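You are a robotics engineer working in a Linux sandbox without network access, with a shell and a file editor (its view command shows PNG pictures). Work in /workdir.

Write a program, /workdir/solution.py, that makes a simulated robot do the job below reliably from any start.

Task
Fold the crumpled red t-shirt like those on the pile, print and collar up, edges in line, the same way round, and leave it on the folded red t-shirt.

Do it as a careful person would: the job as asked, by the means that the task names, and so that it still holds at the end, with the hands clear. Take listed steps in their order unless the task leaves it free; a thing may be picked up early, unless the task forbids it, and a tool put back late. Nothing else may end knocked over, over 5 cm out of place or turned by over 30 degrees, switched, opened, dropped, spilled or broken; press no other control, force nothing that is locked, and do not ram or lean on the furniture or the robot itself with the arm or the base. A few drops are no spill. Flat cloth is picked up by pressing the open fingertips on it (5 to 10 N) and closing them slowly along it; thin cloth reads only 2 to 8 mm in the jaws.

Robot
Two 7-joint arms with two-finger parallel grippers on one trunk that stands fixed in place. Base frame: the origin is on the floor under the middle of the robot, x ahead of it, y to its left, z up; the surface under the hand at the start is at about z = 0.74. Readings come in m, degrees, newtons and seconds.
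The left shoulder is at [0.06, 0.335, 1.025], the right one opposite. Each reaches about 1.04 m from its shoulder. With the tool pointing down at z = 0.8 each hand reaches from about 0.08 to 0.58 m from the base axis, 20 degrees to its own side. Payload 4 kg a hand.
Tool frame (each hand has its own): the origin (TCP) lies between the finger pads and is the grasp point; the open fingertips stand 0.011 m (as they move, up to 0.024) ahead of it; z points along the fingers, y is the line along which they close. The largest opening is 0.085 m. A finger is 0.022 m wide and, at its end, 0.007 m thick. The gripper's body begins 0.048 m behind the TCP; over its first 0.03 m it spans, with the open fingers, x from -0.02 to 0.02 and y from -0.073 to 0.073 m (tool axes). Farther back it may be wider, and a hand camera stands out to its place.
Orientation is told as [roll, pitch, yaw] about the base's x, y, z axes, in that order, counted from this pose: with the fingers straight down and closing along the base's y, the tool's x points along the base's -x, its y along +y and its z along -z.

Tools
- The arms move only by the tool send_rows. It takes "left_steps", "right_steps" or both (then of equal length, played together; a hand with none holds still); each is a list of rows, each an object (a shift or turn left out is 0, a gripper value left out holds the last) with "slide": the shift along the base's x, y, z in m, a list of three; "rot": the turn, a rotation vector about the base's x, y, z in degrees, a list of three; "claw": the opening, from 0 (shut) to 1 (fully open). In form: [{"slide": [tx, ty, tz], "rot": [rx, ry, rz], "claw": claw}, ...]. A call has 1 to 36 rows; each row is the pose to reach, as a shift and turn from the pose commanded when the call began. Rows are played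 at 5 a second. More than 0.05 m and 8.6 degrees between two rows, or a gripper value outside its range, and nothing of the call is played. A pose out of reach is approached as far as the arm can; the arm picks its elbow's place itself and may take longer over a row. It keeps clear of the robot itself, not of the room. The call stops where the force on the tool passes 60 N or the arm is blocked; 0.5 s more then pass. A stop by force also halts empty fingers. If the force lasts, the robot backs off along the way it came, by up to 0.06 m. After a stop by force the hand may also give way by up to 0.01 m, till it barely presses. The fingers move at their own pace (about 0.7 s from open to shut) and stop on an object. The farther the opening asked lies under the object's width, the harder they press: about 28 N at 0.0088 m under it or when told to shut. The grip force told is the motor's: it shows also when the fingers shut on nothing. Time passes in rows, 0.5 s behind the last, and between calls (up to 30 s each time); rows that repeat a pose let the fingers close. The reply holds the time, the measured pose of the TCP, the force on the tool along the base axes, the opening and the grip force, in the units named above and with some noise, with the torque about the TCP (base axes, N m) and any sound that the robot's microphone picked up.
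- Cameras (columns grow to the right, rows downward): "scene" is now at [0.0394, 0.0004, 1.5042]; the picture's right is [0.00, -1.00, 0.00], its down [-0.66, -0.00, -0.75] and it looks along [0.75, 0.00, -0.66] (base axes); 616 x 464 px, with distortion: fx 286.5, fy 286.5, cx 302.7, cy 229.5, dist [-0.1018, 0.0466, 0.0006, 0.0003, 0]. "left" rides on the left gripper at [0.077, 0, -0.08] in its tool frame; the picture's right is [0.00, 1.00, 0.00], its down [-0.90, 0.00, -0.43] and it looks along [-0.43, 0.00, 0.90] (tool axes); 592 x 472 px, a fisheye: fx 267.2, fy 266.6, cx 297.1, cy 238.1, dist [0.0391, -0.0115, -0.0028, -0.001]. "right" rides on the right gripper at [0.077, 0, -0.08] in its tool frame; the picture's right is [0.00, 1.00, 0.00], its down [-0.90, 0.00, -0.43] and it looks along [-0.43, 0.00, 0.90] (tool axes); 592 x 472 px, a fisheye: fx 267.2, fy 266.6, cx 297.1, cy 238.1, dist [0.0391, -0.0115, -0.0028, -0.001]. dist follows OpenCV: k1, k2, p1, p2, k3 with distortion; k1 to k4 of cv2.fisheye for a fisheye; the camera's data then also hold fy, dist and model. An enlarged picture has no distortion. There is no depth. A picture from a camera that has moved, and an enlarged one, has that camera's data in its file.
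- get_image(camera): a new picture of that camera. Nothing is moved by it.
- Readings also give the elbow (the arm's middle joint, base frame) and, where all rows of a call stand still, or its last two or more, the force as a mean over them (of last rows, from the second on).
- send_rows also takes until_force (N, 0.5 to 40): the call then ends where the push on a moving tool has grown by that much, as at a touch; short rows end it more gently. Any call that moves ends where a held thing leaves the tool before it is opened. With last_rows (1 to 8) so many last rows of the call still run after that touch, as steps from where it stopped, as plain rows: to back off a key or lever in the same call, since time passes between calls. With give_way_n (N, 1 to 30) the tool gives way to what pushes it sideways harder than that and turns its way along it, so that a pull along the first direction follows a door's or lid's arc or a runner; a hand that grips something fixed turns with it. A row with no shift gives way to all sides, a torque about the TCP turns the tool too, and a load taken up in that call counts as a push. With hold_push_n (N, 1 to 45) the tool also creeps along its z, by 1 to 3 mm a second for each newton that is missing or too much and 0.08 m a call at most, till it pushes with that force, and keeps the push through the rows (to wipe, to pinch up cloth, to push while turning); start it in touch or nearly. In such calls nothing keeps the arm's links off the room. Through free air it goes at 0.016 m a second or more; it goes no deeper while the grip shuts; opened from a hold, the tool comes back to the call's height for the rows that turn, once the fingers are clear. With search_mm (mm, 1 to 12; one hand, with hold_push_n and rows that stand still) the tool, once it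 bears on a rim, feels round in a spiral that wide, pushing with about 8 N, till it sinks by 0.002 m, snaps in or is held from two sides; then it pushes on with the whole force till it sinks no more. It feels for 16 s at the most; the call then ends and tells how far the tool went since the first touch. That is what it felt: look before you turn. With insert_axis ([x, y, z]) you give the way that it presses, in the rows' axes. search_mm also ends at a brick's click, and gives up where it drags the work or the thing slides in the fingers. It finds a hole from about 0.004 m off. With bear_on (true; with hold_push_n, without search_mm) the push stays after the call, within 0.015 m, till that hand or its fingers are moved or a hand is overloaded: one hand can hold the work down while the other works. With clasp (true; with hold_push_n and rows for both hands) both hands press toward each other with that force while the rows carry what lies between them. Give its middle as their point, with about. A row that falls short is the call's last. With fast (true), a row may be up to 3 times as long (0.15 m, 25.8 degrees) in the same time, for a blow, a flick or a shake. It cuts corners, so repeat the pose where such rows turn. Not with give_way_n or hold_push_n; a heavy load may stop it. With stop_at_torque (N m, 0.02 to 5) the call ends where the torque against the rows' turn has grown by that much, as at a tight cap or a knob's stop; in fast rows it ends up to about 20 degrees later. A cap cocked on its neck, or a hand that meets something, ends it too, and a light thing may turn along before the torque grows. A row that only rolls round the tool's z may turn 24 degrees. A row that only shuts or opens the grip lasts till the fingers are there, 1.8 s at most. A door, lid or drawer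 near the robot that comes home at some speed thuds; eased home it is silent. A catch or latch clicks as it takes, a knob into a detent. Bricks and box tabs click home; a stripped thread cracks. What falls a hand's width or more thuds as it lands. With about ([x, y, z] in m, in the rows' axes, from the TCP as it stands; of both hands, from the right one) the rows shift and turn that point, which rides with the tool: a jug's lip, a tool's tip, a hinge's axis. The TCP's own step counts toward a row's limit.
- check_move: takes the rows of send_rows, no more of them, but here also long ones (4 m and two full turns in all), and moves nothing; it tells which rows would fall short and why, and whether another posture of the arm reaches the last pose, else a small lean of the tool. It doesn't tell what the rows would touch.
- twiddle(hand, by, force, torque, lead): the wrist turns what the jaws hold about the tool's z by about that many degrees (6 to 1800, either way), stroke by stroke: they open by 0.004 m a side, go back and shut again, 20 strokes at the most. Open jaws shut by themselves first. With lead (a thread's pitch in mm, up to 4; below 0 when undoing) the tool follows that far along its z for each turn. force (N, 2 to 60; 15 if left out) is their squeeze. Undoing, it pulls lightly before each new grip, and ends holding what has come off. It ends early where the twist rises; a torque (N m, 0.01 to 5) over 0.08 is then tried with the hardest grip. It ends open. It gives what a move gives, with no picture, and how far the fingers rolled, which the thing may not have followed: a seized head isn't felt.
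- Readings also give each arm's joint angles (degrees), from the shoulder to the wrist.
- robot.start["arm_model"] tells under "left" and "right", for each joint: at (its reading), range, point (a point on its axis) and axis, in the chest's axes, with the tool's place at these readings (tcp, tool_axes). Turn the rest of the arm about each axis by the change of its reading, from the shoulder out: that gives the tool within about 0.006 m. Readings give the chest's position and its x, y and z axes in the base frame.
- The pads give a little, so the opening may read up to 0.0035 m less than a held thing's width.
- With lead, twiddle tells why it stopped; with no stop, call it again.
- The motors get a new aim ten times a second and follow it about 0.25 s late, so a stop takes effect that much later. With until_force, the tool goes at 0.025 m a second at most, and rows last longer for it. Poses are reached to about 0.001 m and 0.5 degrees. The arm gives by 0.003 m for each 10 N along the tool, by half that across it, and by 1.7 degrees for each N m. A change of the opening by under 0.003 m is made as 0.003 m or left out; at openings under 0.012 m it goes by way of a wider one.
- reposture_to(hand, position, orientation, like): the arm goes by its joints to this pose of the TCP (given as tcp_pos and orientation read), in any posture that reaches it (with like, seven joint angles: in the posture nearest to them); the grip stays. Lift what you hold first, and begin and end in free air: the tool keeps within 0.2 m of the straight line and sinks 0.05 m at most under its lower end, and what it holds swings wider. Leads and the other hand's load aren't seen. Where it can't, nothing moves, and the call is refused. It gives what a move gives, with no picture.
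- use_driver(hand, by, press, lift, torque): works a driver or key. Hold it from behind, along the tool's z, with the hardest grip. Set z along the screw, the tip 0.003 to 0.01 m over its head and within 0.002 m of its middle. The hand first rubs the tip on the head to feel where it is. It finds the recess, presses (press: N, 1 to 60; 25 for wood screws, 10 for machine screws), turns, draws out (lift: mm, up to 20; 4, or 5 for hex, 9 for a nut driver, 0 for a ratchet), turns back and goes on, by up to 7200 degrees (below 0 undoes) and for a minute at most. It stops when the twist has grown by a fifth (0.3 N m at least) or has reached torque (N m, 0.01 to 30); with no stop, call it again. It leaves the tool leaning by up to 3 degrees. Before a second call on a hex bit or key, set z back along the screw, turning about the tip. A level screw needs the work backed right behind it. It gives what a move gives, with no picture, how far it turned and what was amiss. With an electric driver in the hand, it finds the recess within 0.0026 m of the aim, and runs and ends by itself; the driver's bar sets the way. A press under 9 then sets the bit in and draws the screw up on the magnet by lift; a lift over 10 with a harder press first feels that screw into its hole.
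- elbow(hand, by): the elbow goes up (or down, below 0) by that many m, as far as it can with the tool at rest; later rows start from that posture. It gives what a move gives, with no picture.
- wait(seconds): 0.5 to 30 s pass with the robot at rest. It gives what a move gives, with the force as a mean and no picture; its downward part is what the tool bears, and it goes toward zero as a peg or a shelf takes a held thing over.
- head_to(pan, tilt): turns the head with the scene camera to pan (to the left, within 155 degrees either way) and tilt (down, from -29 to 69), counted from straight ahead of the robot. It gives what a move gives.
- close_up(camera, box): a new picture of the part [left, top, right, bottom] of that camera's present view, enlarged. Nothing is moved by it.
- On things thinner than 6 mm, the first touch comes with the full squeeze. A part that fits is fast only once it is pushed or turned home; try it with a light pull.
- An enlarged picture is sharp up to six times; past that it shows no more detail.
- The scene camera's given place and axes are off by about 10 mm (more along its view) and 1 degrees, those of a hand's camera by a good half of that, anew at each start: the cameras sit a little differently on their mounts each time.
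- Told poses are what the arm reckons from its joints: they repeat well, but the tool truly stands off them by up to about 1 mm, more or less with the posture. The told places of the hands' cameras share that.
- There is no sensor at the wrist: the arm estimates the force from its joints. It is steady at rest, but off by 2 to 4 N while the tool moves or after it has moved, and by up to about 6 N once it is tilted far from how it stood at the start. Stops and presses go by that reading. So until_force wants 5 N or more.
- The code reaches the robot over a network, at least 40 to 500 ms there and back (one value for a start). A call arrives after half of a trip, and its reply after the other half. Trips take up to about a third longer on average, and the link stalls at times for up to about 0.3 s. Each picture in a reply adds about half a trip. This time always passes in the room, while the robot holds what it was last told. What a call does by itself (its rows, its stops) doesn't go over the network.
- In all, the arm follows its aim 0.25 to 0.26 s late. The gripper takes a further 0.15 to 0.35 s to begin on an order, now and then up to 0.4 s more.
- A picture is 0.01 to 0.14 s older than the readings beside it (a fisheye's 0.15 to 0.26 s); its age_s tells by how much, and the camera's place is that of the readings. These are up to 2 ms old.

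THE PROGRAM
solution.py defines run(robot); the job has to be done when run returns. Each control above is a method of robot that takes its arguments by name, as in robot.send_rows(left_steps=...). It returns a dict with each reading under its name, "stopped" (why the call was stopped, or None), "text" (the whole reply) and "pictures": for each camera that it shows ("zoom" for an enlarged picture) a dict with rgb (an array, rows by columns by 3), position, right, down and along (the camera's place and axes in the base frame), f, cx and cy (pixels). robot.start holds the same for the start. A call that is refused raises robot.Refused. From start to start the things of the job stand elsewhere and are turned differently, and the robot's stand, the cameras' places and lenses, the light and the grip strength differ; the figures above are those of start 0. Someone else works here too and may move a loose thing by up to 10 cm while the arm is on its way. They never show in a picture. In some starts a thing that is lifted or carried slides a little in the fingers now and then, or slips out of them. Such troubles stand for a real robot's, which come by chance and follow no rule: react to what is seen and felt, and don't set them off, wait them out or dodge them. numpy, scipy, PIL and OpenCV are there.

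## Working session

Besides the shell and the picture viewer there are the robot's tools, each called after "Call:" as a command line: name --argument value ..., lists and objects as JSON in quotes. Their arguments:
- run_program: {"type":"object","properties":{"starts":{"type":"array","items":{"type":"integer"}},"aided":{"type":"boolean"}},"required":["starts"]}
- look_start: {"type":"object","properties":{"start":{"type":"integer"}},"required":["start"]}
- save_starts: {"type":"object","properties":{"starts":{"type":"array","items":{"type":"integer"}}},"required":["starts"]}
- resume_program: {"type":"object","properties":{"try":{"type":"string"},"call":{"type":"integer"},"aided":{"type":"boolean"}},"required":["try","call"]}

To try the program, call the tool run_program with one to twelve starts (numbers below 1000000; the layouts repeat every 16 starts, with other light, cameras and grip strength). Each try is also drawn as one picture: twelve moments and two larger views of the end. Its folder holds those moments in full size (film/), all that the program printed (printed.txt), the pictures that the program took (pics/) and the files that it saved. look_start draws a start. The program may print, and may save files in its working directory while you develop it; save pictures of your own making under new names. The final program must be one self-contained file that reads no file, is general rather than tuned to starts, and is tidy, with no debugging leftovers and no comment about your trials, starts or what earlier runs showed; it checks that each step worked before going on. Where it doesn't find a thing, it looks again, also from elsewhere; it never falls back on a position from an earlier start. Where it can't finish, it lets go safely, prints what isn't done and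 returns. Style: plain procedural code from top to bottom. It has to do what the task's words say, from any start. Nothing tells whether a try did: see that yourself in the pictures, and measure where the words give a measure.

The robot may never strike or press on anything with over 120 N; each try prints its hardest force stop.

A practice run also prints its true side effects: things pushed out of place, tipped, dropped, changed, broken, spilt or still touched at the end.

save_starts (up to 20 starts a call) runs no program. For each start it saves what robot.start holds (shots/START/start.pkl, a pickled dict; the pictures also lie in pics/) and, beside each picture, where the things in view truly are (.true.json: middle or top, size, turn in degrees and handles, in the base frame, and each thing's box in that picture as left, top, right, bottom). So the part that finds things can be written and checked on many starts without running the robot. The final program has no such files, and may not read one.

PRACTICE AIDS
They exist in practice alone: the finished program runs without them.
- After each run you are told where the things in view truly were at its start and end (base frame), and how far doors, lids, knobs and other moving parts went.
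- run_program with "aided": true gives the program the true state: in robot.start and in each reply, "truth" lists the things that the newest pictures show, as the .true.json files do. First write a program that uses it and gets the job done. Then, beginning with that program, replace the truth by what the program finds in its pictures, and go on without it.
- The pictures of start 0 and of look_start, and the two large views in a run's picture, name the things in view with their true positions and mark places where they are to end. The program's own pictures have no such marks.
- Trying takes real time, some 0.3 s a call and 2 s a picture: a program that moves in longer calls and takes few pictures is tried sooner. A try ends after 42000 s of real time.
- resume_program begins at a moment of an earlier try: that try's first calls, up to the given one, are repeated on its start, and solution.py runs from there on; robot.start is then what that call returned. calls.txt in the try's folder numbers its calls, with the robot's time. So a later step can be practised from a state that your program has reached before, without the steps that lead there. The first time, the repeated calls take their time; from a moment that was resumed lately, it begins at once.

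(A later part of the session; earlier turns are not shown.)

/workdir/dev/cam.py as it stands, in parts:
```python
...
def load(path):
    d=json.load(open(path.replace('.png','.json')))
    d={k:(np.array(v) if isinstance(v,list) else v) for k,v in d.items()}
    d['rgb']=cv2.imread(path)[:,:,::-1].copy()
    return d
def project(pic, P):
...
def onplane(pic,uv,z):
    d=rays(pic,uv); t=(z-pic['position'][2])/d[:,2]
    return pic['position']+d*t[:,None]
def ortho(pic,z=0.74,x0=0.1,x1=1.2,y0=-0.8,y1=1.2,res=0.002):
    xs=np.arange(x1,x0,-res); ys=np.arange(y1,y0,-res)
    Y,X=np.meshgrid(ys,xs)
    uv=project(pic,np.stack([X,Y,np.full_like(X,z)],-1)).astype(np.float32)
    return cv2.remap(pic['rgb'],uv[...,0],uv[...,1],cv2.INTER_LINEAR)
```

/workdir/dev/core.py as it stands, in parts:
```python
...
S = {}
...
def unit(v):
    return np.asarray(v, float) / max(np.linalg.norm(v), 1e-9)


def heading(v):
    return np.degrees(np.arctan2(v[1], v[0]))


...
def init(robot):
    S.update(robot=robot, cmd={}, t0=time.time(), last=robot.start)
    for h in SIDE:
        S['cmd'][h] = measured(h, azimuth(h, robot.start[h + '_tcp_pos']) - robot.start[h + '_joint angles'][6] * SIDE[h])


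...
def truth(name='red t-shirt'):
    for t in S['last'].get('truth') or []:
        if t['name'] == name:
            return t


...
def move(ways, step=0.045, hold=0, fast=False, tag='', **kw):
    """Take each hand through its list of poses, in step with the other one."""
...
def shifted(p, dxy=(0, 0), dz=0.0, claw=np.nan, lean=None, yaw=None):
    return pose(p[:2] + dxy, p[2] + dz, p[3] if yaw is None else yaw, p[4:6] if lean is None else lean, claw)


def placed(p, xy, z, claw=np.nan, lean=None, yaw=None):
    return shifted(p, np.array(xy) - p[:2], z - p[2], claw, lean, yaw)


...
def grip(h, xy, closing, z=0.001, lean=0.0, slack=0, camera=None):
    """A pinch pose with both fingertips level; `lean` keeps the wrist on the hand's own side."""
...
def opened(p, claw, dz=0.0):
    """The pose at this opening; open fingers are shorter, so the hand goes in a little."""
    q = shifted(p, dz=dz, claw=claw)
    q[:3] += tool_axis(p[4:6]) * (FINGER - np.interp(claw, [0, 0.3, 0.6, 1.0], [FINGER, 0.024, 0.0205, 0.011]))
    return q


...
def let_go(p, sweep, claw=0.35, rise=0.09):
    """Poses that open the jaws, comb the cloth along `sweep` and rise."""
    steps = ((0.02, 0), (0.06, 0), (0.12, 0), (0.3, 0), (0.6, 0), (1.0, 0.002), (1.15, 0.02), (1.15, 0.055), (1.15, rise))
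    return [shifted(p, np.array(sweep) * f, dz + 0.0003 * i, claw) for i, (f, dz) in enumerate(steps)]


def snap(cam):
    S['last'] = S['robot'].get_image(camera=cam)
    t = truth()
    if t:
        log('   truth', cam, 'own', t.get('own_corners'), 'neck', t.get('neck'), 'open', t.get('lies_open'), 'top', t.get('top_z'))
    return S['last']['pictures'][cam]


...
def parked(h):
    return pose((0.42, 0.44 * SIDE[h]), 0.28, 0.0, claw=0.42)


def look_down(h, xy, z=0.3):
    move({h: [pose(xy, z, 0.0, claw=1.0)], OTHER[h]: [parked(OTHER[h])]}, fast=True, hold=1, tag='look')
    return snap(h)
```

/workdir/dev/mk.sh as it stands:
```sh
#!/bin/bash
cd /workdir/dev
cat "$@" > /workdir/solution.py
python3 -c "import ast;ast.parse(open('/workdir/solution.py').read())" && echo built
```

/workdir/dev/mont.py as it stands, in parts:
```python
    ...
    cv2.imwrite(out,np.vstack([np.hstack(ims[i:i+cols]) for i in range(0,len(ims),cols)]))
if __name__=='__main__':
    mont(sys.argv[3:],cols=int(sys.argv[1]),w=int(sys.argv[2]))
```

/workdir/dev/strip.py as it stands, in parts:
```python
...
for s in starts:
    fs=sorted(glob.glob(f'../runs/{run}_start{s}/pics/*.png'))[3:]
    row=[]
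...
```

View /tmp/m.png

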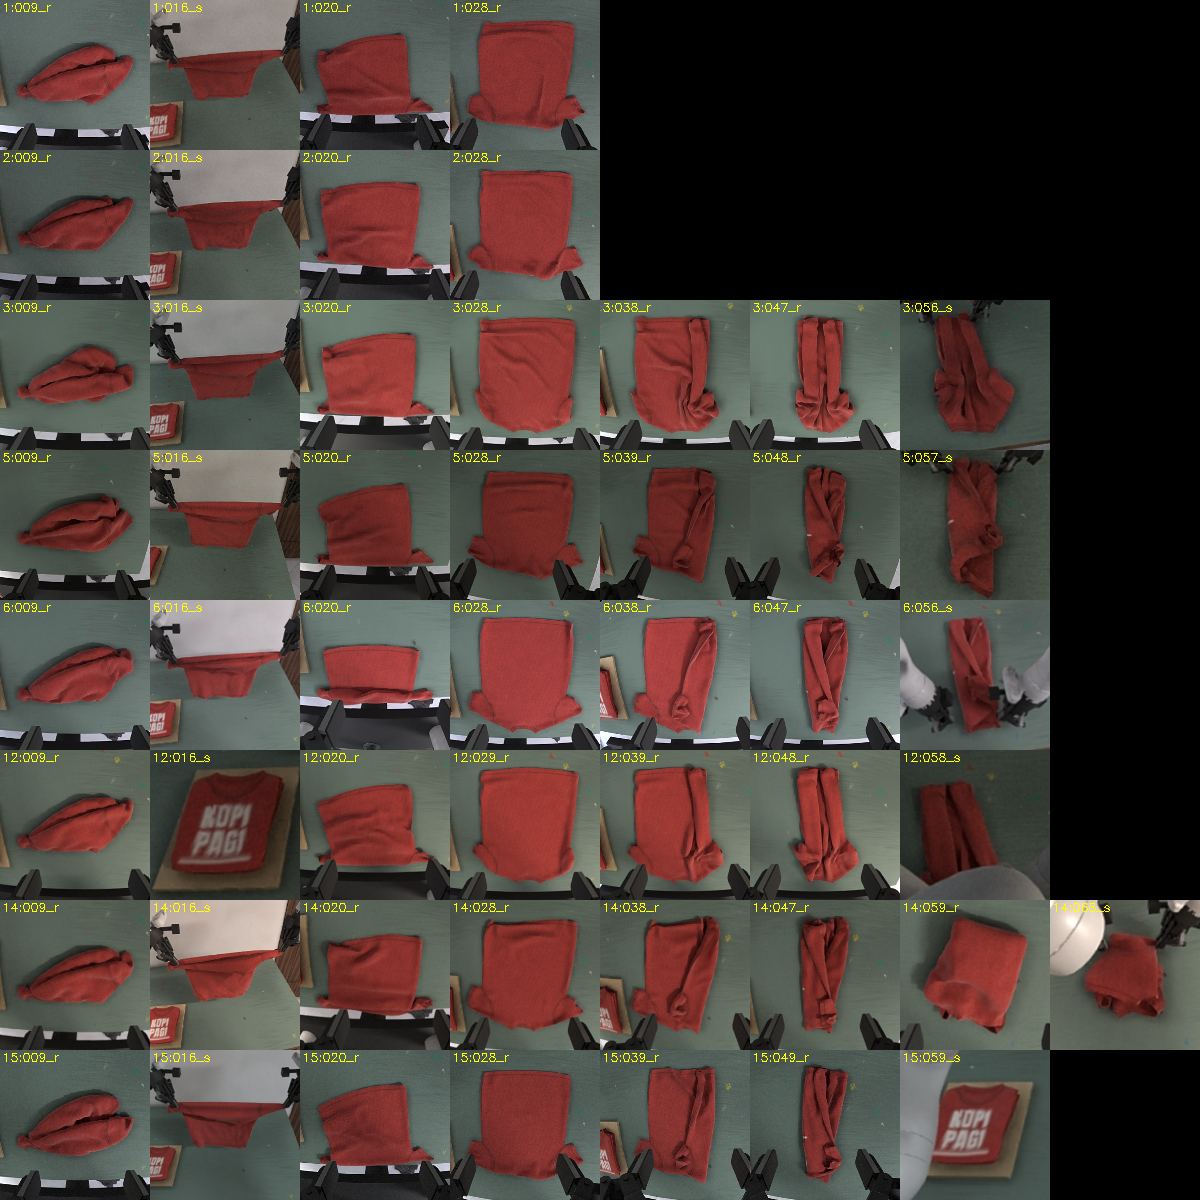

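```bash
cd /workdir/dev; cat > ov.py <<'E'
"""ov.py RUN start:idx[,idx] ... : top views at scale around the red blob; grid 5 cm."""
import sys, glob, cv2, numpy as np
from cam import *
def redmask(im):
    im=im.astype(float); return ((im[...,0]>1.5*im[...,1])&(im[...,0]>1.5*im[...,2])&(im[...,0]>50)).astype(np.uint8)
def view(f,size=0.56,W=380,z=0.745,c=None):
    p=load(f)
    if c is None:
        o=ortho(p,z,0.1,1.1,-0.6,0.8,0.004); m=cv2.morphologyEx(redmask(o),cv2.MORPH_OPEN,np.ones((3,3)))
        n,l,st,ce=cv2.connectedComponentsWithStats(m)
        aim=onplane(p,[[p['cx'],p['cy']]],z)[0]
        xy=np.c_[1.1-(st[:,1]+st[:,3]/2)*0.004,0.8-(st[:,0]+st[:,2]/2)*0.004]
        score=np.where(st[:,4]>500,np.linalg.norm(xy-aim[:2],axis=1),9); score[0]=99
        c=xy[score.argmin()]
    r=size/W
    o=ortho(p,z,c[0]-size/2,c[0]+size/2,c[1]-size/2,c[1]+size/2,r)[:W,:W,::-1]
    g=110/max(np.median(o[...,2][redmask(o[...,::-1])>0]) if redmask(o[...,::-1]).any() else 110,30)*1.4
    o=np.clip(o*g,0,255).astype(np.uint8).copy()
    for x in np.arange(0,1.2,0.05):
        for y in np.arange(-0.6,0.8,0.05):
            cv2.circle(o,(int((c[1]+size/2-y)/r),int((c[0]+size/2-x)/r)),1 if round(x*20)%2 or round(y*20)%2 else 2,(255,255,0),-1)
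    cv2.putText(o,f.split('/')[-3][4:]+':'+f.split('/')[-1][:5]+' c=%.2f,%.2f'%tuple(c),(2,12),0,0.42,(0,255,255),1)
    return o
if __name__=='__main__':
    run=sys.argv[1]; size=float(sys.argv[2]); W=int(sys.argv[3]); cols=int(sys.argv[4]); ims=[]
    for a in sys.argv[5:]:
        ss,idx=a.split(':')
        for s in ss.split(','):
            fs=[f for f in sorted(glob.glob(f'../runs/{run}_start{s}/pics/*.png'))[3:] if 'scene' not in f]
            for i in idx.split(','):
                i=int(i)
                ims.append(view(fs[i],size,W,0.80 if 'left' in fs[i] else 0.745) if -len(fs)<=i<len(fs) else np.zeros((W,W,3),np.uint8))
    while len(ims)%cols: ims.append(ims[0]*0)
    cv2.imwrite('/tmp/m.png',np.vstack([np.hstack(ims[i:i+cols]) for i in range(0,len(ims),cols)]))
E
python3 ov.py 010 0.54 380 4 6,5,14:1,2,3,4; grep -h -E "frame|truth right" ../runs/010_start6/log.txt ../runs/010_start5/log.txt | sed 's/np.float64//g' | cut -c1-200
```

```text
   truth right own [[0.49, -0.078, 0.741], [0.582, -0.188, 0.741], [0.573, -0.248, 0.743], [0.451, 0.112, 0.744]] neck [0.445, -0.11, 0.754] open 0.32 top 0.789
   truth right own [[0.453, 0.132, 0.742], [0.455, -0.18, 0.747], [0.283, -0.242, 0.752], [0.298, 0.163, 0.745]] neck [0.249, -0.022, 0.667] open 0.52 top 0.781
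   truth right own [[0.745, 0.055, 0.742], [0.737, -0.232, 0.742], [0.413, -0.296, 0.752], [0.42, 0.132, 0.753]] neck [0.324, -0.068, 0.742] open 0.93 top 0.768
frame [ 0.741  -0.0885] [-0.9987938   0.04910137] [((0.003), (0.144)), ((-0.003), (-0.144)), ((0.317), (-0.223)), ((0.331), (0.204)), ((0.418), (0.0))]
   truth right own [[0.745, 0.055, 0.742], [0.73, -0.133, 0.764], [0.418, -0.058, 0.761], [0.426, 0.137, 0.753]] neck [0.33, -0.065, 0.742] open 0.64 top 0.776
   truth right own [[0.726, -0.029, 0.749], [0.73, -0.134, 0.764], [0.42, -0.087, 0.748], [0.411, -0.079, 0.774]] neck [0.332, -0.079, 0.742] open 0.33 top 0.788
   truth right own [[0.433, 0.008, 0.741], [0.575, -0.145, 0.742], [0.518, -0.215, 0.743], [0.451, 0.195, 0.744]] neck [0.432, -0.029, 0.747] open 0.39 top 0.787
   truth right own [[0.513, 0.219, 0.743], [0.584, -0.08, 0.742], [0.291, -0.229, 0.743], [0.304, 0.244, 0.745]] neck [0.388, 0.009, 0.742] open 0.66 top 0.774
   truth right own [[0.831, 0.139, 0.742], [0.811, -0.148, 0.742], [0.501, -0.236, 0.746], [0.535, 0.217, 0.754]] neck [0.455, -0.009, 0.742] open 0.89 top 0.766
frame [ 0.821  -0.0045] [-0.99992442 -0.01229415] [((-0.012), (0.143)), ((0.012), (-0.143)), ((0.323), (-0.228)), ((0.283), (0.225)), ((0.366), (0.0))]
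   truth right own [[0.835, 0.139, 0.742], [0.794, -0.051, 0.755], [0.502, 0.02, 0.774], [0.544, 0.225, 0.754]] neck [0.453, 0.007, 0.742] open 0.61 top 0.781
   truth right own [[0.83, 0.046, 0.759], [0.793, -0.053, 0.755], [0.509, 0.0, 0.749], [0.534, -0.055, 0.789]] neck [0.452, 0.007, 0.742] open 0.32 top 0.8
```

View /tmp/m.png

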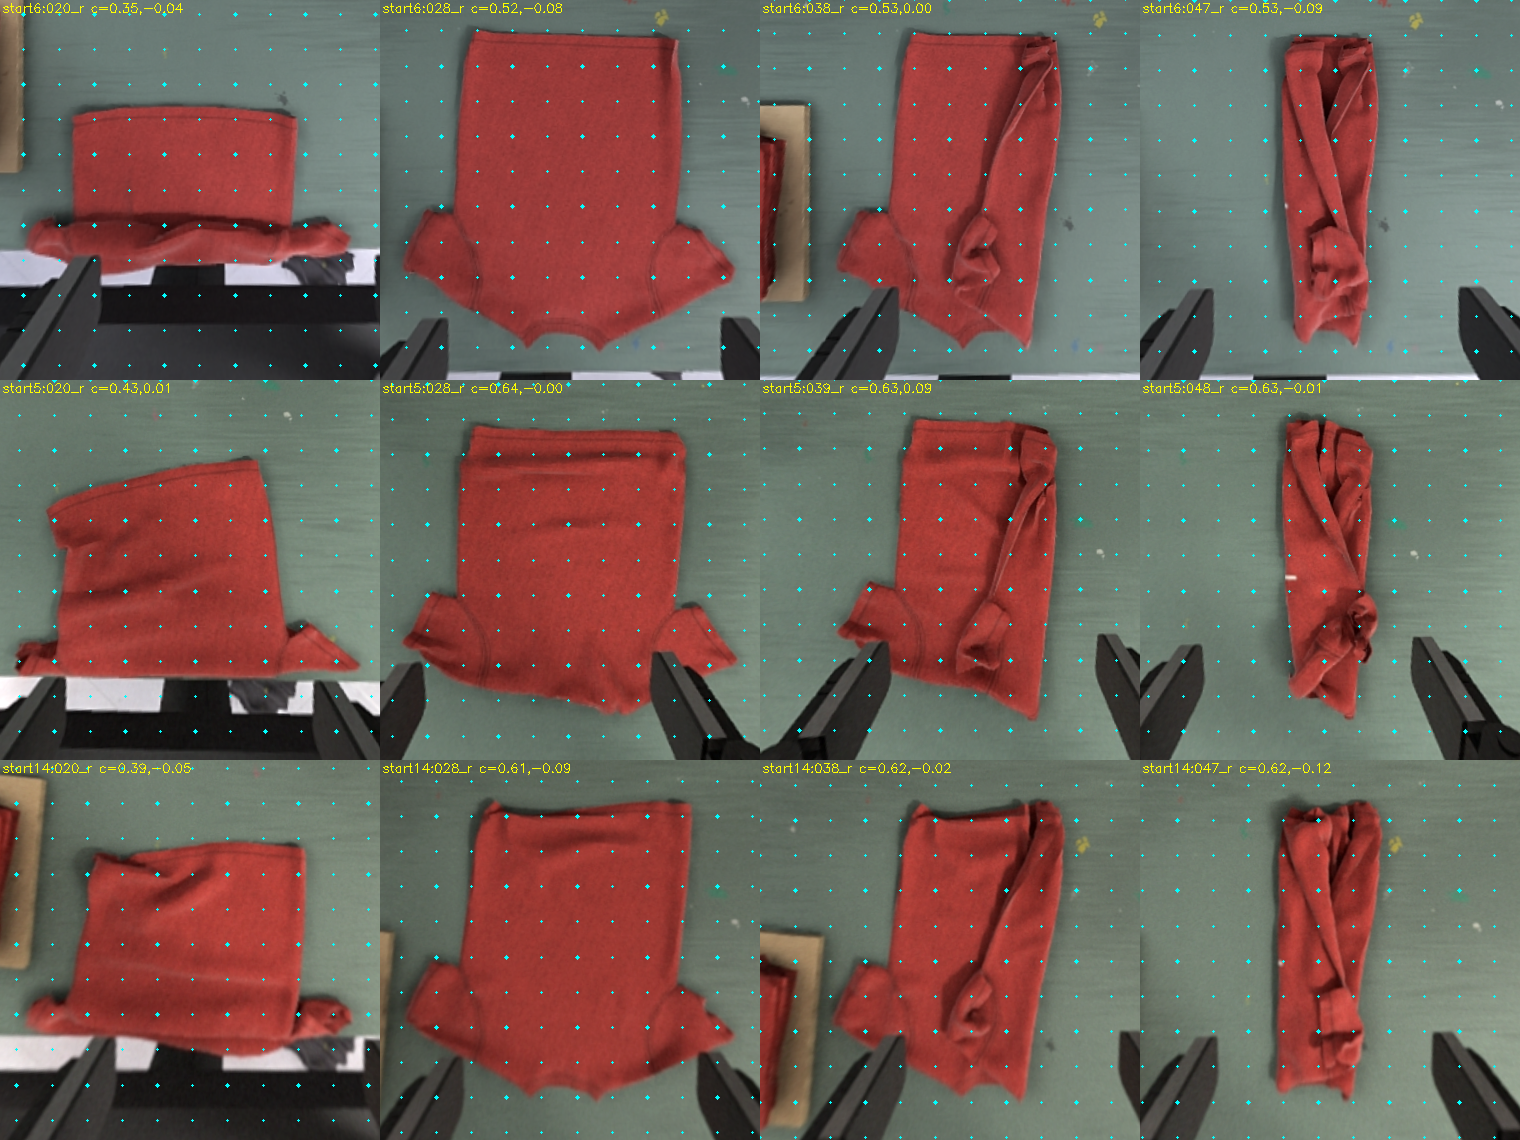

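```bash
cd /workdir/dev; sed -n 18,28p ../runs/010_start6/calls.txt; cat > r1.py <<'E'
def arc(p, to, height, z, lean, n=8):
    return [placed(p, p[:2] + (to - p[:2]) * (1 - np.cos(a)) / 2, p[2] + (z - p[2]) * a / np.pi + height * np.sin(a), lean=p[4:6] + (lean - p[4:6]) * a / np.pi) for a in np.linspace(0, np.pi, n + 1)[1:]]


def flip(h, edge, out, line, claw, inside, comb, roll, z=0.008, allow=0.015, anchor=0.0):
    half = claw * 0.0425
    g = grip(h, edge - out * inside, heading(out), camera=0)
    move({h: [opened(g, claw, 0.06)]}, fast=True, tag='above')
    steps = ((1, 0.03), (1, 0.01), (1, 0.002), (0.85, -0.001), (0.55, 0), (0.25, -0.0005), (0, -0.001), (0, 0), (0, 0.001), (0, 0.002))
    move({h: [opened(shifted(g, -out * half * anchor * (1 - f)), claw * f, dz) for f, dz in steps]}, tag='pinch')
    snap(h)
    g = S['cmd'][h]
    r = (edge - line) @ out - inside - half
    to = edge - out * ((edge - line) @ out + r - allow)
    move({h: arc(g, to, r * 0.6 + 0.01, z, out * roll, 6)}, tag='arc')
    snap(h)
    move({h: let_go(S['cmd'][h], -out * comb, 0.3, 0.1)}, tag='free')
    snap(h)


def run(robot):
    init(robot)
    snap('scene')
    own = np.array(truth()['own_corners'])[:, :2]
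    neck = np.array(truth()['neck'][:2])
    hl, hr = sorted(own[:2], key=lambda p: -p[1])
    sl, sr = sorted(own[2:], key=lambda p: -p[1])
    u = unit(neck - (hl + hr) / 2); v = np.array([u[1], -u[0]])
    o = (hl + hr) / 2
    flip('right', hr + u * 0.025 - v * 0.004, -v, o - v * 0.09, 0.3, 0.006, 0.03, 0)
    move({'right': [parked('right')]}, fast=True)
    flip('left', hl + u * 0.025 + v * 0.004, v, o + v * 0.09, 0.3, 0.006, 0.0, 0, anchor=1)
    look_down('right', o + u * 0.15, 0.26)
    flip('right', sr, -v, o - v * 0.09, 0.42, 0.012, 0.04, 0, z=0.01)
    look_down('right', o + u * 0.15, 0.26)
    flip('right', sl, v, o + v * 0.09, 0.42, 0.012, 0.04, 45, z=0.018, anchor=1)
    look_down('right', o + u * 0.15, 0.26)
E
./mk.sh core.py r1.py
```

```text
18 40.1 s send_rows
19 44.6 s send_rows
20 50.5 s send_rows
21 52.8 s send_rows
22 52.8 s get_image
23 52.9 s get_image
24 53.0 s get_image
25 56.1 s send_rows
26 57.6 s send_rows
27 65.7 s send_rows
28 70.4 s send_rows
built
```

Call:
resume_program --try "010_start6" --call 23 --aided true

```text
start 6: the program ran to its end; ended at 104 s after 36 calls; force stops 0; side effects: none; picture: runs/011_start6/film.png
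truly, at the start (base frame, m): red pile top [0.516, 0.32, 0.794], turned -90.0 degrees; red t-shirt middle [0.56, -0.315, 0.766], its own corners (two of the hem, then the upper outer ends) [[0.547, -0.33, 0.741], [0.613, -0.317, 0.741], [0.654, -0.308, 0.745], [0.468, -0.353, 0.741]], the middle of its top edge [0.668, -0.353, 0.741], 24% lying open; folded red t-shirt middle [0.511, 0.316, 0.783], turned -89.0 degrees; folded red t-shirt middle [0.521, 0.32, 0.762], turned -91.0 degrees; shirt board middle [0.516, 0.32, 0.746], turned -90.0 degrees
truly, at the end (base frame, m): red pile top [0.516, 0.32, 0.794], turned -90.0 degrees; red t-shirt middle [0.528, -0.079, 0.747], its own corners (two of the hem, then the upper outer ends) [[0.745, -0.032, 0.756], [0.729, -0.148, 0.768], [0.441, -0.073, 0.748], [0.431, -0.038, 0.77]], the middle of its top edge [0.334, -0.078, 0.742], 60% lying open; folded red t-shirt middle [0.511, 0.316, 0.783], turned -89.0 degrees; folded red t-shirt middle [0.521, 0.32, 0.762], turned -91.0 degrees; shirt board middle [0.516, 0.32, 0.746], turned -90.0 degrees
```

```bash
cd /workdir/dev; ls ../runs/011_start6/pics | grep png | tr '\n' ' '; grep -A1 -E "\[pinch|\[arc" ../runs/011_start6/log.txt | grep -v -- '--' | cut -c1-100; python3 - <<'E'
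import glob,cv2,numpy as np
from ov import *
fs=[f for f in sorted(glob.glob('../runs/011_start6/pics/*.png'))[3:] if 'scene' not in f]
print(len(fs))
def crop(f):
    p=load(f); im=p['rgb'][170:450,117:477,::-1]
    im=np.clip(im*1.5,0,255).astype(np.uint8); cv2.putText(im,f[-13:-4],(2,12),0,0.45,(0,255,255),1); return im
groups=[fs[0:3],fs[3:7],fs[7:11],fs[11:15]]
rows=[]
for g in groups:
    r=[crop(f) for f in g[:3]]
    r.append(view(g[3],0.5,280) if len(g)>3 else np.zeros((280,280,3),np.uint8))
    rows.append(np.hstack(r))
cv2.imwrite('/tmp/m.png',np.vstack(rows))
E
```

```text
031_scene.png 032_scene.png 035_right.png 038_right.png 040_right.png 045_left.png 048_left.png 050_left.png 053_right.png 057_right.png 059_right.png 062_right.png 064_right.png 068_right.png 070_right.png 073_right.png 075_right.png [pinch] t=57.7 real=27 stop=
     r 0.712 -0.229 0.003 -3 -0 0 F=[-1.2, 1.3, -0.8] w=0.0023 g=20 q=[5, 64, -8, 51, 8, 65, -15]
[arc] t=59.7 real=50 stop=
     r 0.716 -0.154 0.009 -3 -0 0 F=[-0.8, 1.4, -0.4] w=0.0023 g=19 q=[12, 66, -8, 43, 7, 69, -20]
[pinch] t=70.3 real=94 stop=
     l 0.720 0.042 0.004 -3 4 0 F=[-1.8, 0.9, 0.4] w=0.0023 g=20 q=[27, 70, 14, 35, -12, 71, -17]
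[arc] t=72.3 real=115 stop=
     l 0.717 -0.021 0.009 -3 7 -4 F=[-1.8, 0.9, 2.2] w=0.0023 g=20 q=[31, 70, 13, 36, -13, 66, -20]
[pinch] t=84.3 real=182 stop=
     r 0.414 -0.285 0.003 -3 0 0 F=[-1.3, 0.6, -1.1] w=0.0023 g=13 q=[-1, 35, -11, 123, 16, 22, -26]
[arc] t=87.0 real=211 stop=
     r 0.424 -0.074 0.010 -3 -0 0 F=[-0.3, 1.2, -1.3] w=0.0023 g=13 q=[27, 41, -11, 105, 12, 34, -49
[pinch] t=96.2 real=259 stop=
     r 0.418 0.101 0.003 -3 0 0 F=[-0.7, 1.3, -1.6] w=0.0020 g=20 q=[43, 52, -11, 80, 12, 48, -61]
[arc] t=98.2 real=279 stop=
     r 0.411 -0.052 0.018 -3 2 45 F=[-0.6, 0.1, -1.8] w=0.0020 g=20 q=[-28, 64, -51, 125, 11, 0, -13
14
```

View /tmp/m.png

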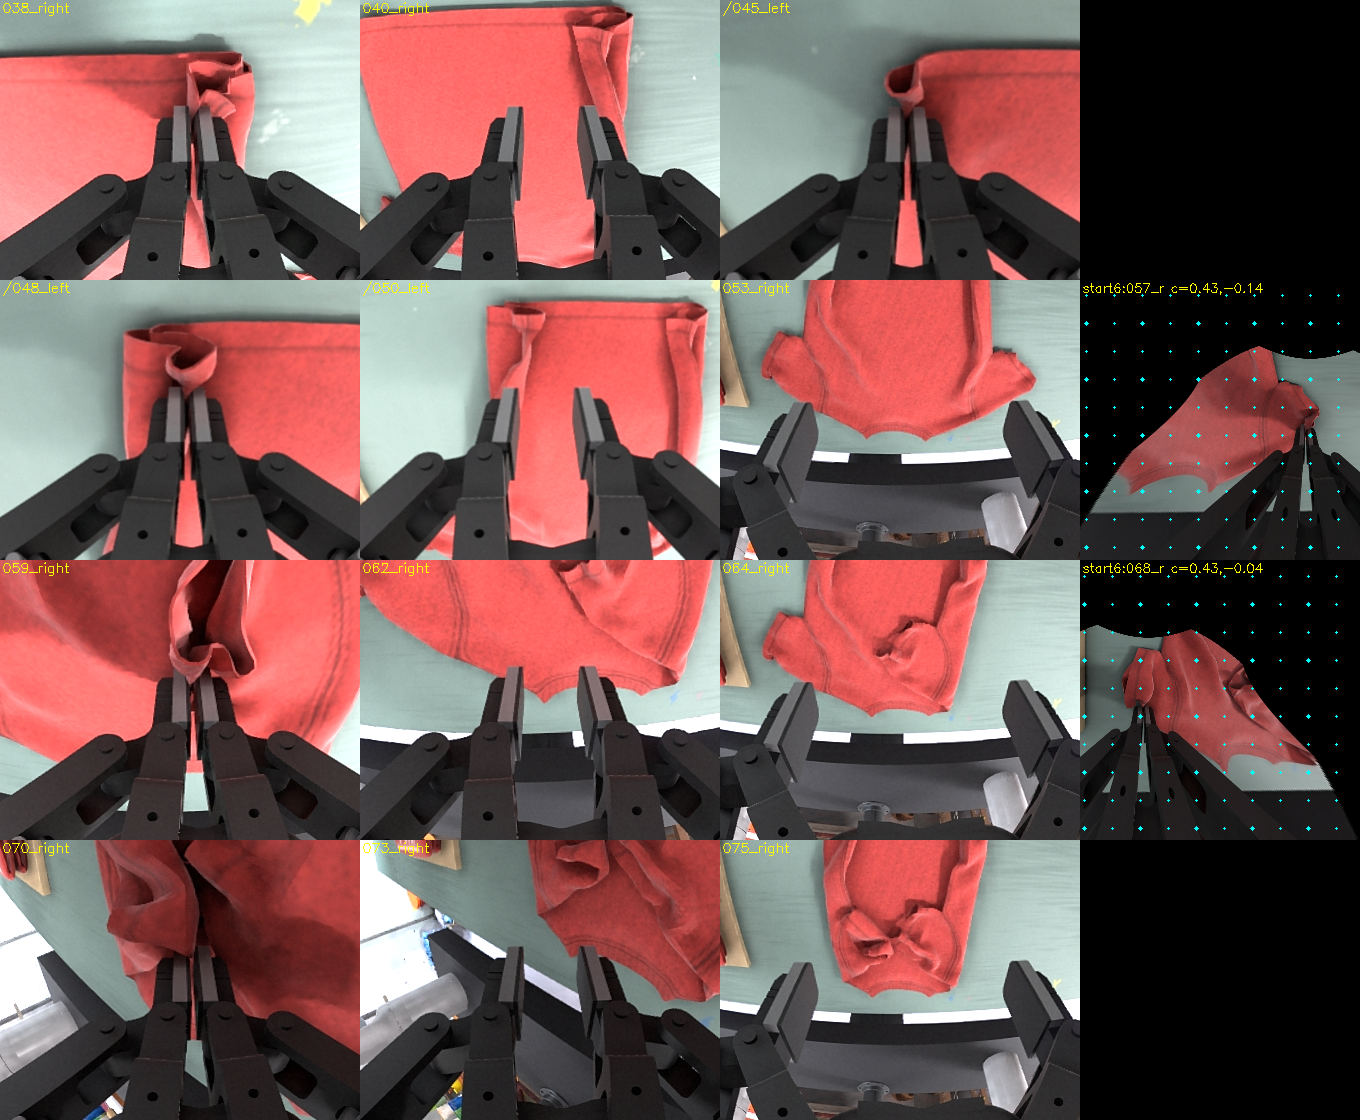

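```bash
cd /workdir/dev; python3 - <<'E'
import glob,cv2,numpy as np
from ov import *
d='../runs/011_start6/pics/'
a=[view(d+n+'.png',0.52,480,c=(0.54,-0.08)) for n in ('053_right','064_right','075_right')]
def crop(n):
    p=load(d+n+'.png'); im=p['rgb'][170:330,217:377,::-1]
    return cv2.resize(np.clip(im*1.4,0,255).astype(np.uint8),(360,360),interpolation=cv2.INTER_CUBIC)
b=[crop(n) for n in ('035_right','038_right','045_left','048_left')]
cv2.imwrite('/tmp/m.png',np.vstack([np.hstack(a),np.hstack(b)]))
E
grep truth ../runs/011_start6/log.txt | cut -c1-190
```

```text
   truth scene own [[0.745, 0.055, 0.742], [0.737, -0.232, 0.742], [0.413, -0.296, 0.752], [0.42, 0.132, 0.753]] neck [0.324, -0.068, 0.742] open 0.93 top 0.768
   truth right own [[0.752, 0.052, 0.742], [0.728, -0.244, 0.748], [0.411, -0.3, 0.752], [0.427, 0.132, 0.753]] neck [0.327, -0.068, 0.742] open 0.93 top 0.768
   truth right own [[0.752, 0.052, 0.742], [0.73, -0.169, 0.754], [0.435, -0.297, 0.752], [0.427, 0.132, 0.753]] neck [0.33, -0.072, 0.742] open 0.86 top 0.768
   truth right own [[0.753, 0.051, 0.742], [0.735, -0.162, 0.762], [0.435, -0.298, 0.752], [0.427, 0.132, 0.754]] neck [0.33, -0.072, 0.742] open 0.86 top 0.767
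   truth left own [[0.743, 0.045, 0.762], [0.735, -0.162, 0.762], [0.435, -0.298, 0.752], [0.428, 0.132, 0.754]] neck [0.33, -0.072, 0.742] open 0.85 top 0.767
   truth left own [[0.74, -0.02, 0.768], [0.735, -0.162, 0.762], [0.435, -0.298, 0.752], [0.451, 0.131, 0.756]] neck [0.331, -0.071, 0.742] open 0.8 top 0.768
   truth left own [[0.747, -0.017, 0.766], [0.735, -0.162, 0.762], [0.435, -0.298, 0.752], [0.45, 0.132, 0.755]] neck [0.331, -0.071, 0.742] open 0.81 top 0.767
   truth right own [[0.747, -0.017, 0.766], [0.735, -0.162, 0.762], [0.435, -0.298, 0.752], [0.45, 0.132, 0.755]] neck [0.331, -0.071, 0.742] open 0.81 top 0.767
   truth right own [[0.747, -0.017, 0.766], [0.733, -0.163, 0.762], [0.434, -0.286, 0.758], [0.448, 0.131, 0.755]] neck [0.338, -0.08, 0.743] open 0.83 top 0.773
   truth right own [[0.747, -0.017, 0.766], [0.729, -0.147, 0.769], [0.444, -0.076, 0.765], [0.448, 0.131, 0.755]] neck [0.335, -0.077, 0.742] open 0.7 top 0.78
   truth right own [[0.747, -0.017, 0.766], [0.729, -0.147, 0.768], [0.448, -0.053, 0.748], [0.448, 0.131, 0.755]] neck [0.335, -0.077, 0.742] open 0.7 top 0.769
   truth right own [[0.747, -0.017, 0.766], [0.729, -0.147, 0.768], [0.448, -0.053, 0.748], [0.448, 0.131, 0.755]] neck [0.335, -0.077, 0.742] open 0.7 top 0.769
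   truth right own [[0.747, -0.016, 0.766], [0.729, -0.147, 0.768], [0.448, -0.053, 0.748], [0.439, 0.113, 0.757]] neck [0.335, -0.076, 0.742] open 0.69 top 0.772
   truth right own [[0.745, -0.032, 0.756], [0.729, -0.147, 0.768], [0.449, -0.053, 0.748], [0.429, -0.042, 0.779]] neck [0.334, -0.077, 0.742] open 0.6 top 0.787
   truth right own [[0.745, -0.032, 0.756], [0.729, -0.148, 0.768], [0.441, -0.073, 0.748], [0.431, -0.038, 0.77]] neck [0.334, -0.078, 0.742] open 0.6 top 0.778
   truth right own [[0.745, -0.032, 0.756], [0.729, -0.148, 0.768], [0.441, -0.073, 0.748], [0.431, -0.038, 0.77]] neck [0.334, -0.078, 0.742] open 0.6 top 0.778
```

View /tmp/m.png

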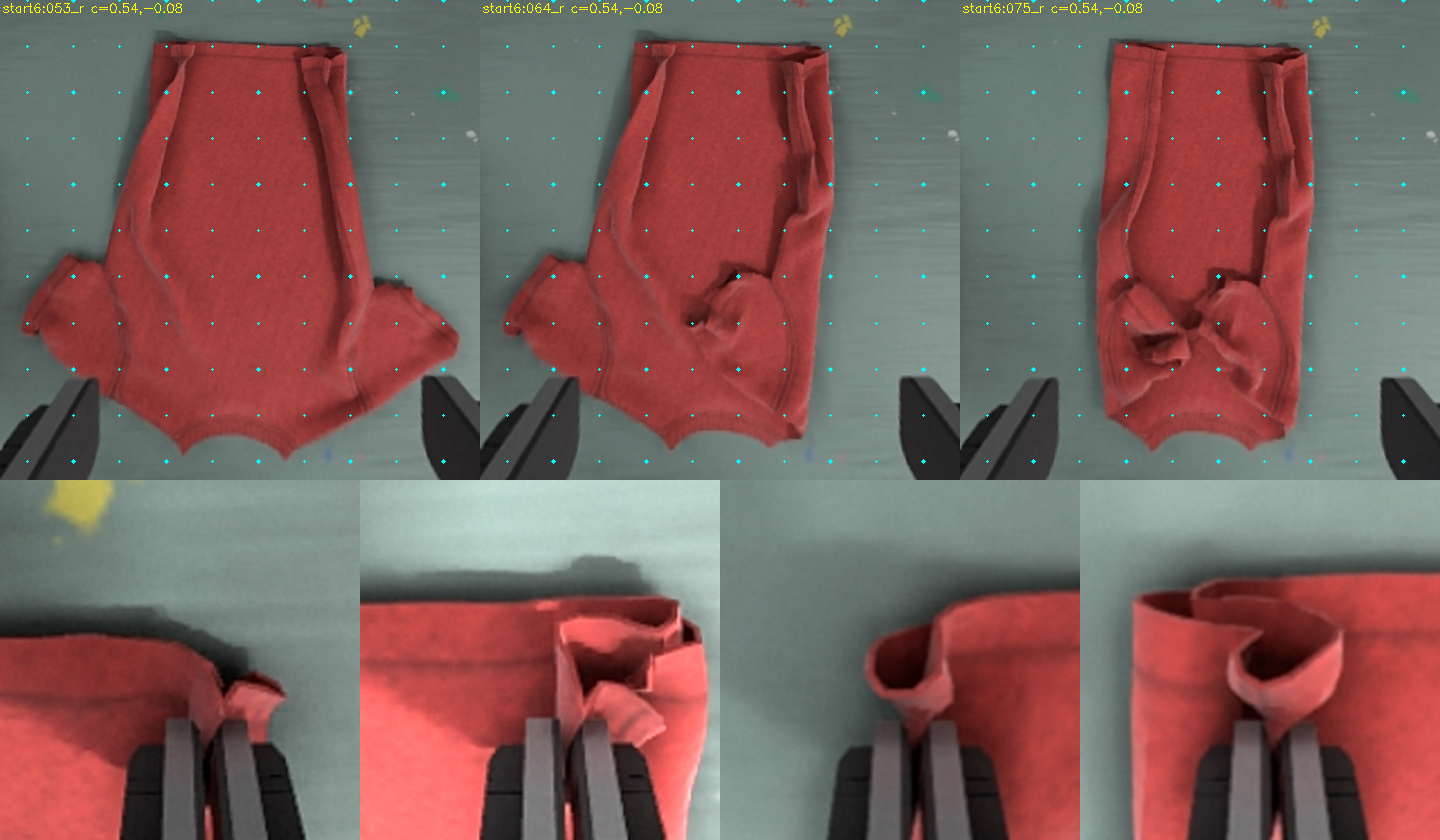

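```bash
cd /workdir/dev; python3 - <<'E'
import glob,cv2,numpy as np
from cam import *
ims=[]
for s in range(16):
    p=load(f'../shots/{s}/pics/000_right.png'); q=load(f'../shots/{s}/pics/000_scene.png'); l=load(f'../shots/{s}/pics/000_left.png')
    import json
    T=json.load(open(f'../shots/{s}/pics/000_scene.true.json'))['things']
    c=[t for t in T if t['name']=='red t-shirt'][0]['centre']; pl=[t for t in T if t['name']=='red pile'][0]['top']
    out=[]
    for pic in (q,p):
        def col(P,r=4):
            u,v=project(pic,np.array(P)).round().astype(int)
            a=pic['rgb'][max(v-r,0):v+r+1,max(u-r,0):u+r+1].reshape(-1,3)
            m=np.median(a,0) if len(a) else np.zeros(3)
            return '%3d,%3d,%3d r=%.2f'%(*m,m[0]/max(m[1]+m[2],1))
        out.append(col([c[0],c[1],0.79])+' | '+col([c[0],c[1]+0.22,0.74]))
    u,v=project(q,np.array([pl[0]-0.128,pl[1],0.752])).round().astype(int)
    print(s,' || '.join(out))
p=load('../runs/010_start6/pics/028_right.png')
o=ortho(p,0.742,0.25,0.8,-0.37,0.21,0.001).astype(float)
o=cv2.GaussianBlur(o,(0,0),1); m=(o[...,0]/(o[...,1]+o[...,2]+1)>1.0).astype(np.uint8)
cs,_=cv2.findContours(m,cv2.RETR_EXTERNAL,cv2.CHAIN_APPROX_NONE); c=max(cs,key=cv2.contourArea); print(cv2.contourArea(c))
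a=cv2.approxPolyDP(c,3,True)[:,0]; P=np.c_[0.8-a[:,1]*0.001,0.21-a[:,0]*0.001]
o0=np.array([0.748,-0.092]); u=np.array([-0.9992,0.04]); v=np.array([u[1],-u[0]])
print([(round((q-o0)@u,3),round((q-o0)@v,3)) for q in P].__repr__().replace('np.float64',''))
E
```

```text
0 123, 47, 42 r=1.38 |  71, 83, 74 r=0.45 ||  98, 38, 34 r=1.36 |  64, 72, 63 r=0.47
1 110, 42, 39 r=1.36 |  78, 87, 79 r=0.47 || 121, 49, 48 r=1.25 |  82, 93, 89 r=0.45
2 114, 42, 39 r=1.41 |  83, 94, 85 r=0.46 ||  99, 38, 36 r=1.34 |  67, 76, 72 r=0.45
3 104, 43, 41 r=1.24 |  71, 84, 78 r=0.44 || 122, 49, 44 r=1.31 |  81, 93, 85 r=0.46
4 153, 58, 51 r=1.40 | 103,109, 94 r=0.51 || 129, 54, 50 r=1.24 |  87,101, 91 r=0.45
5 126, 46, 41 r=1.45 |  77, 87, 76 r=0.47 || 111, 43, 39 r=1.35 |  75, 87, 78 r=0.45
6 153, 64, 63 r=1.20 | 102,115,110 r=0.45 || 115, 45, 45 r=1.28 |  80, 92, 88 r=0.44
7 130, 53, 50 r=1.26 |  92,104, 96 r=0.46 || 111, 43, 39 r=1.35 |  74, 83, 76 r=0.47
8 122, 51, 48 r=1.23 |  81, 94, 87 r=0.45 || 105, 46, 45 r=1.15 |  68, 82, 79 r=0.42
9 132, 49, 45 r=1.40 |  88, 95, 86 r=0.49 || 114, 41, 39 r=1.43 |  75, 83, 77 r=0.47
10  92, 36, 32 r=1.35 |  64, 72, 63 r=0.47 || 112, 43, 39 r=1.37 |  74, 85, 77 r=0.46
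11  98, 39, 36 r=1.31 |  66, 73, 66 r=0.47 || 103, 40, 37 r=1.34 |  70, 78, 71 r=0.47
12  86, 31, 27 r=1.48 |  56, 64, 56 r=0.47 || 113, 40, 35 r=1.51 |  78, 87, 77 r=0.48
13 128, 52, 48 r=1.28 |  89,103, 93 r=0.45 || 117, 44, 40 r=1.39 |  81, 91, 80 r=0.47
14 155, 59, 53 r=1.38 | 107,114,101 r=0.50 || 138, 52, 46 r=1.41 |  92,102, 90 r=0.48
15 130, 54, 51 r=1.24 |  78, 93, 88 r=0.43 || 107, 42, 39 r=1.32 |  69, 81, 75 r=0.44
141506.0
[((0.007), (0.148)), ((0.048), (0.158)), ((0.26), (0.165)), ((0.267), (0.171)), ((0.263), (0.203)), ((0.267), (0.208)), ((0.283), (0.209)), ((0.322), (0.229)), ((0.347), (0.23)), ((0.359), (0.195)), ((0.393), (0.15)), ((0.402), (0.124)), ((0.434), (0.067)), ((0.449), (0.054)), ((0.43), (0.033)), ((0.426), (0.008)), ((0.43), (-0.024)), ((0.448), (-0.048)), ((0.438), (-0.059)), ((0.394), (-0.146)), ((0.344), (-0.231)), ((0.327), (-0.235)), ((0.308), (-0.221)), ((0.277), (-0.186)), ((0.269), (-0.155)), ((0.263), (-0.149)), ((0.164), (-0.154)), ((0.056), (-0.147)), ((0.034), (-0.136)), ((0.004), (-0.138)), ((0.006), (0.106)), ((0.003), (0.14))]
```

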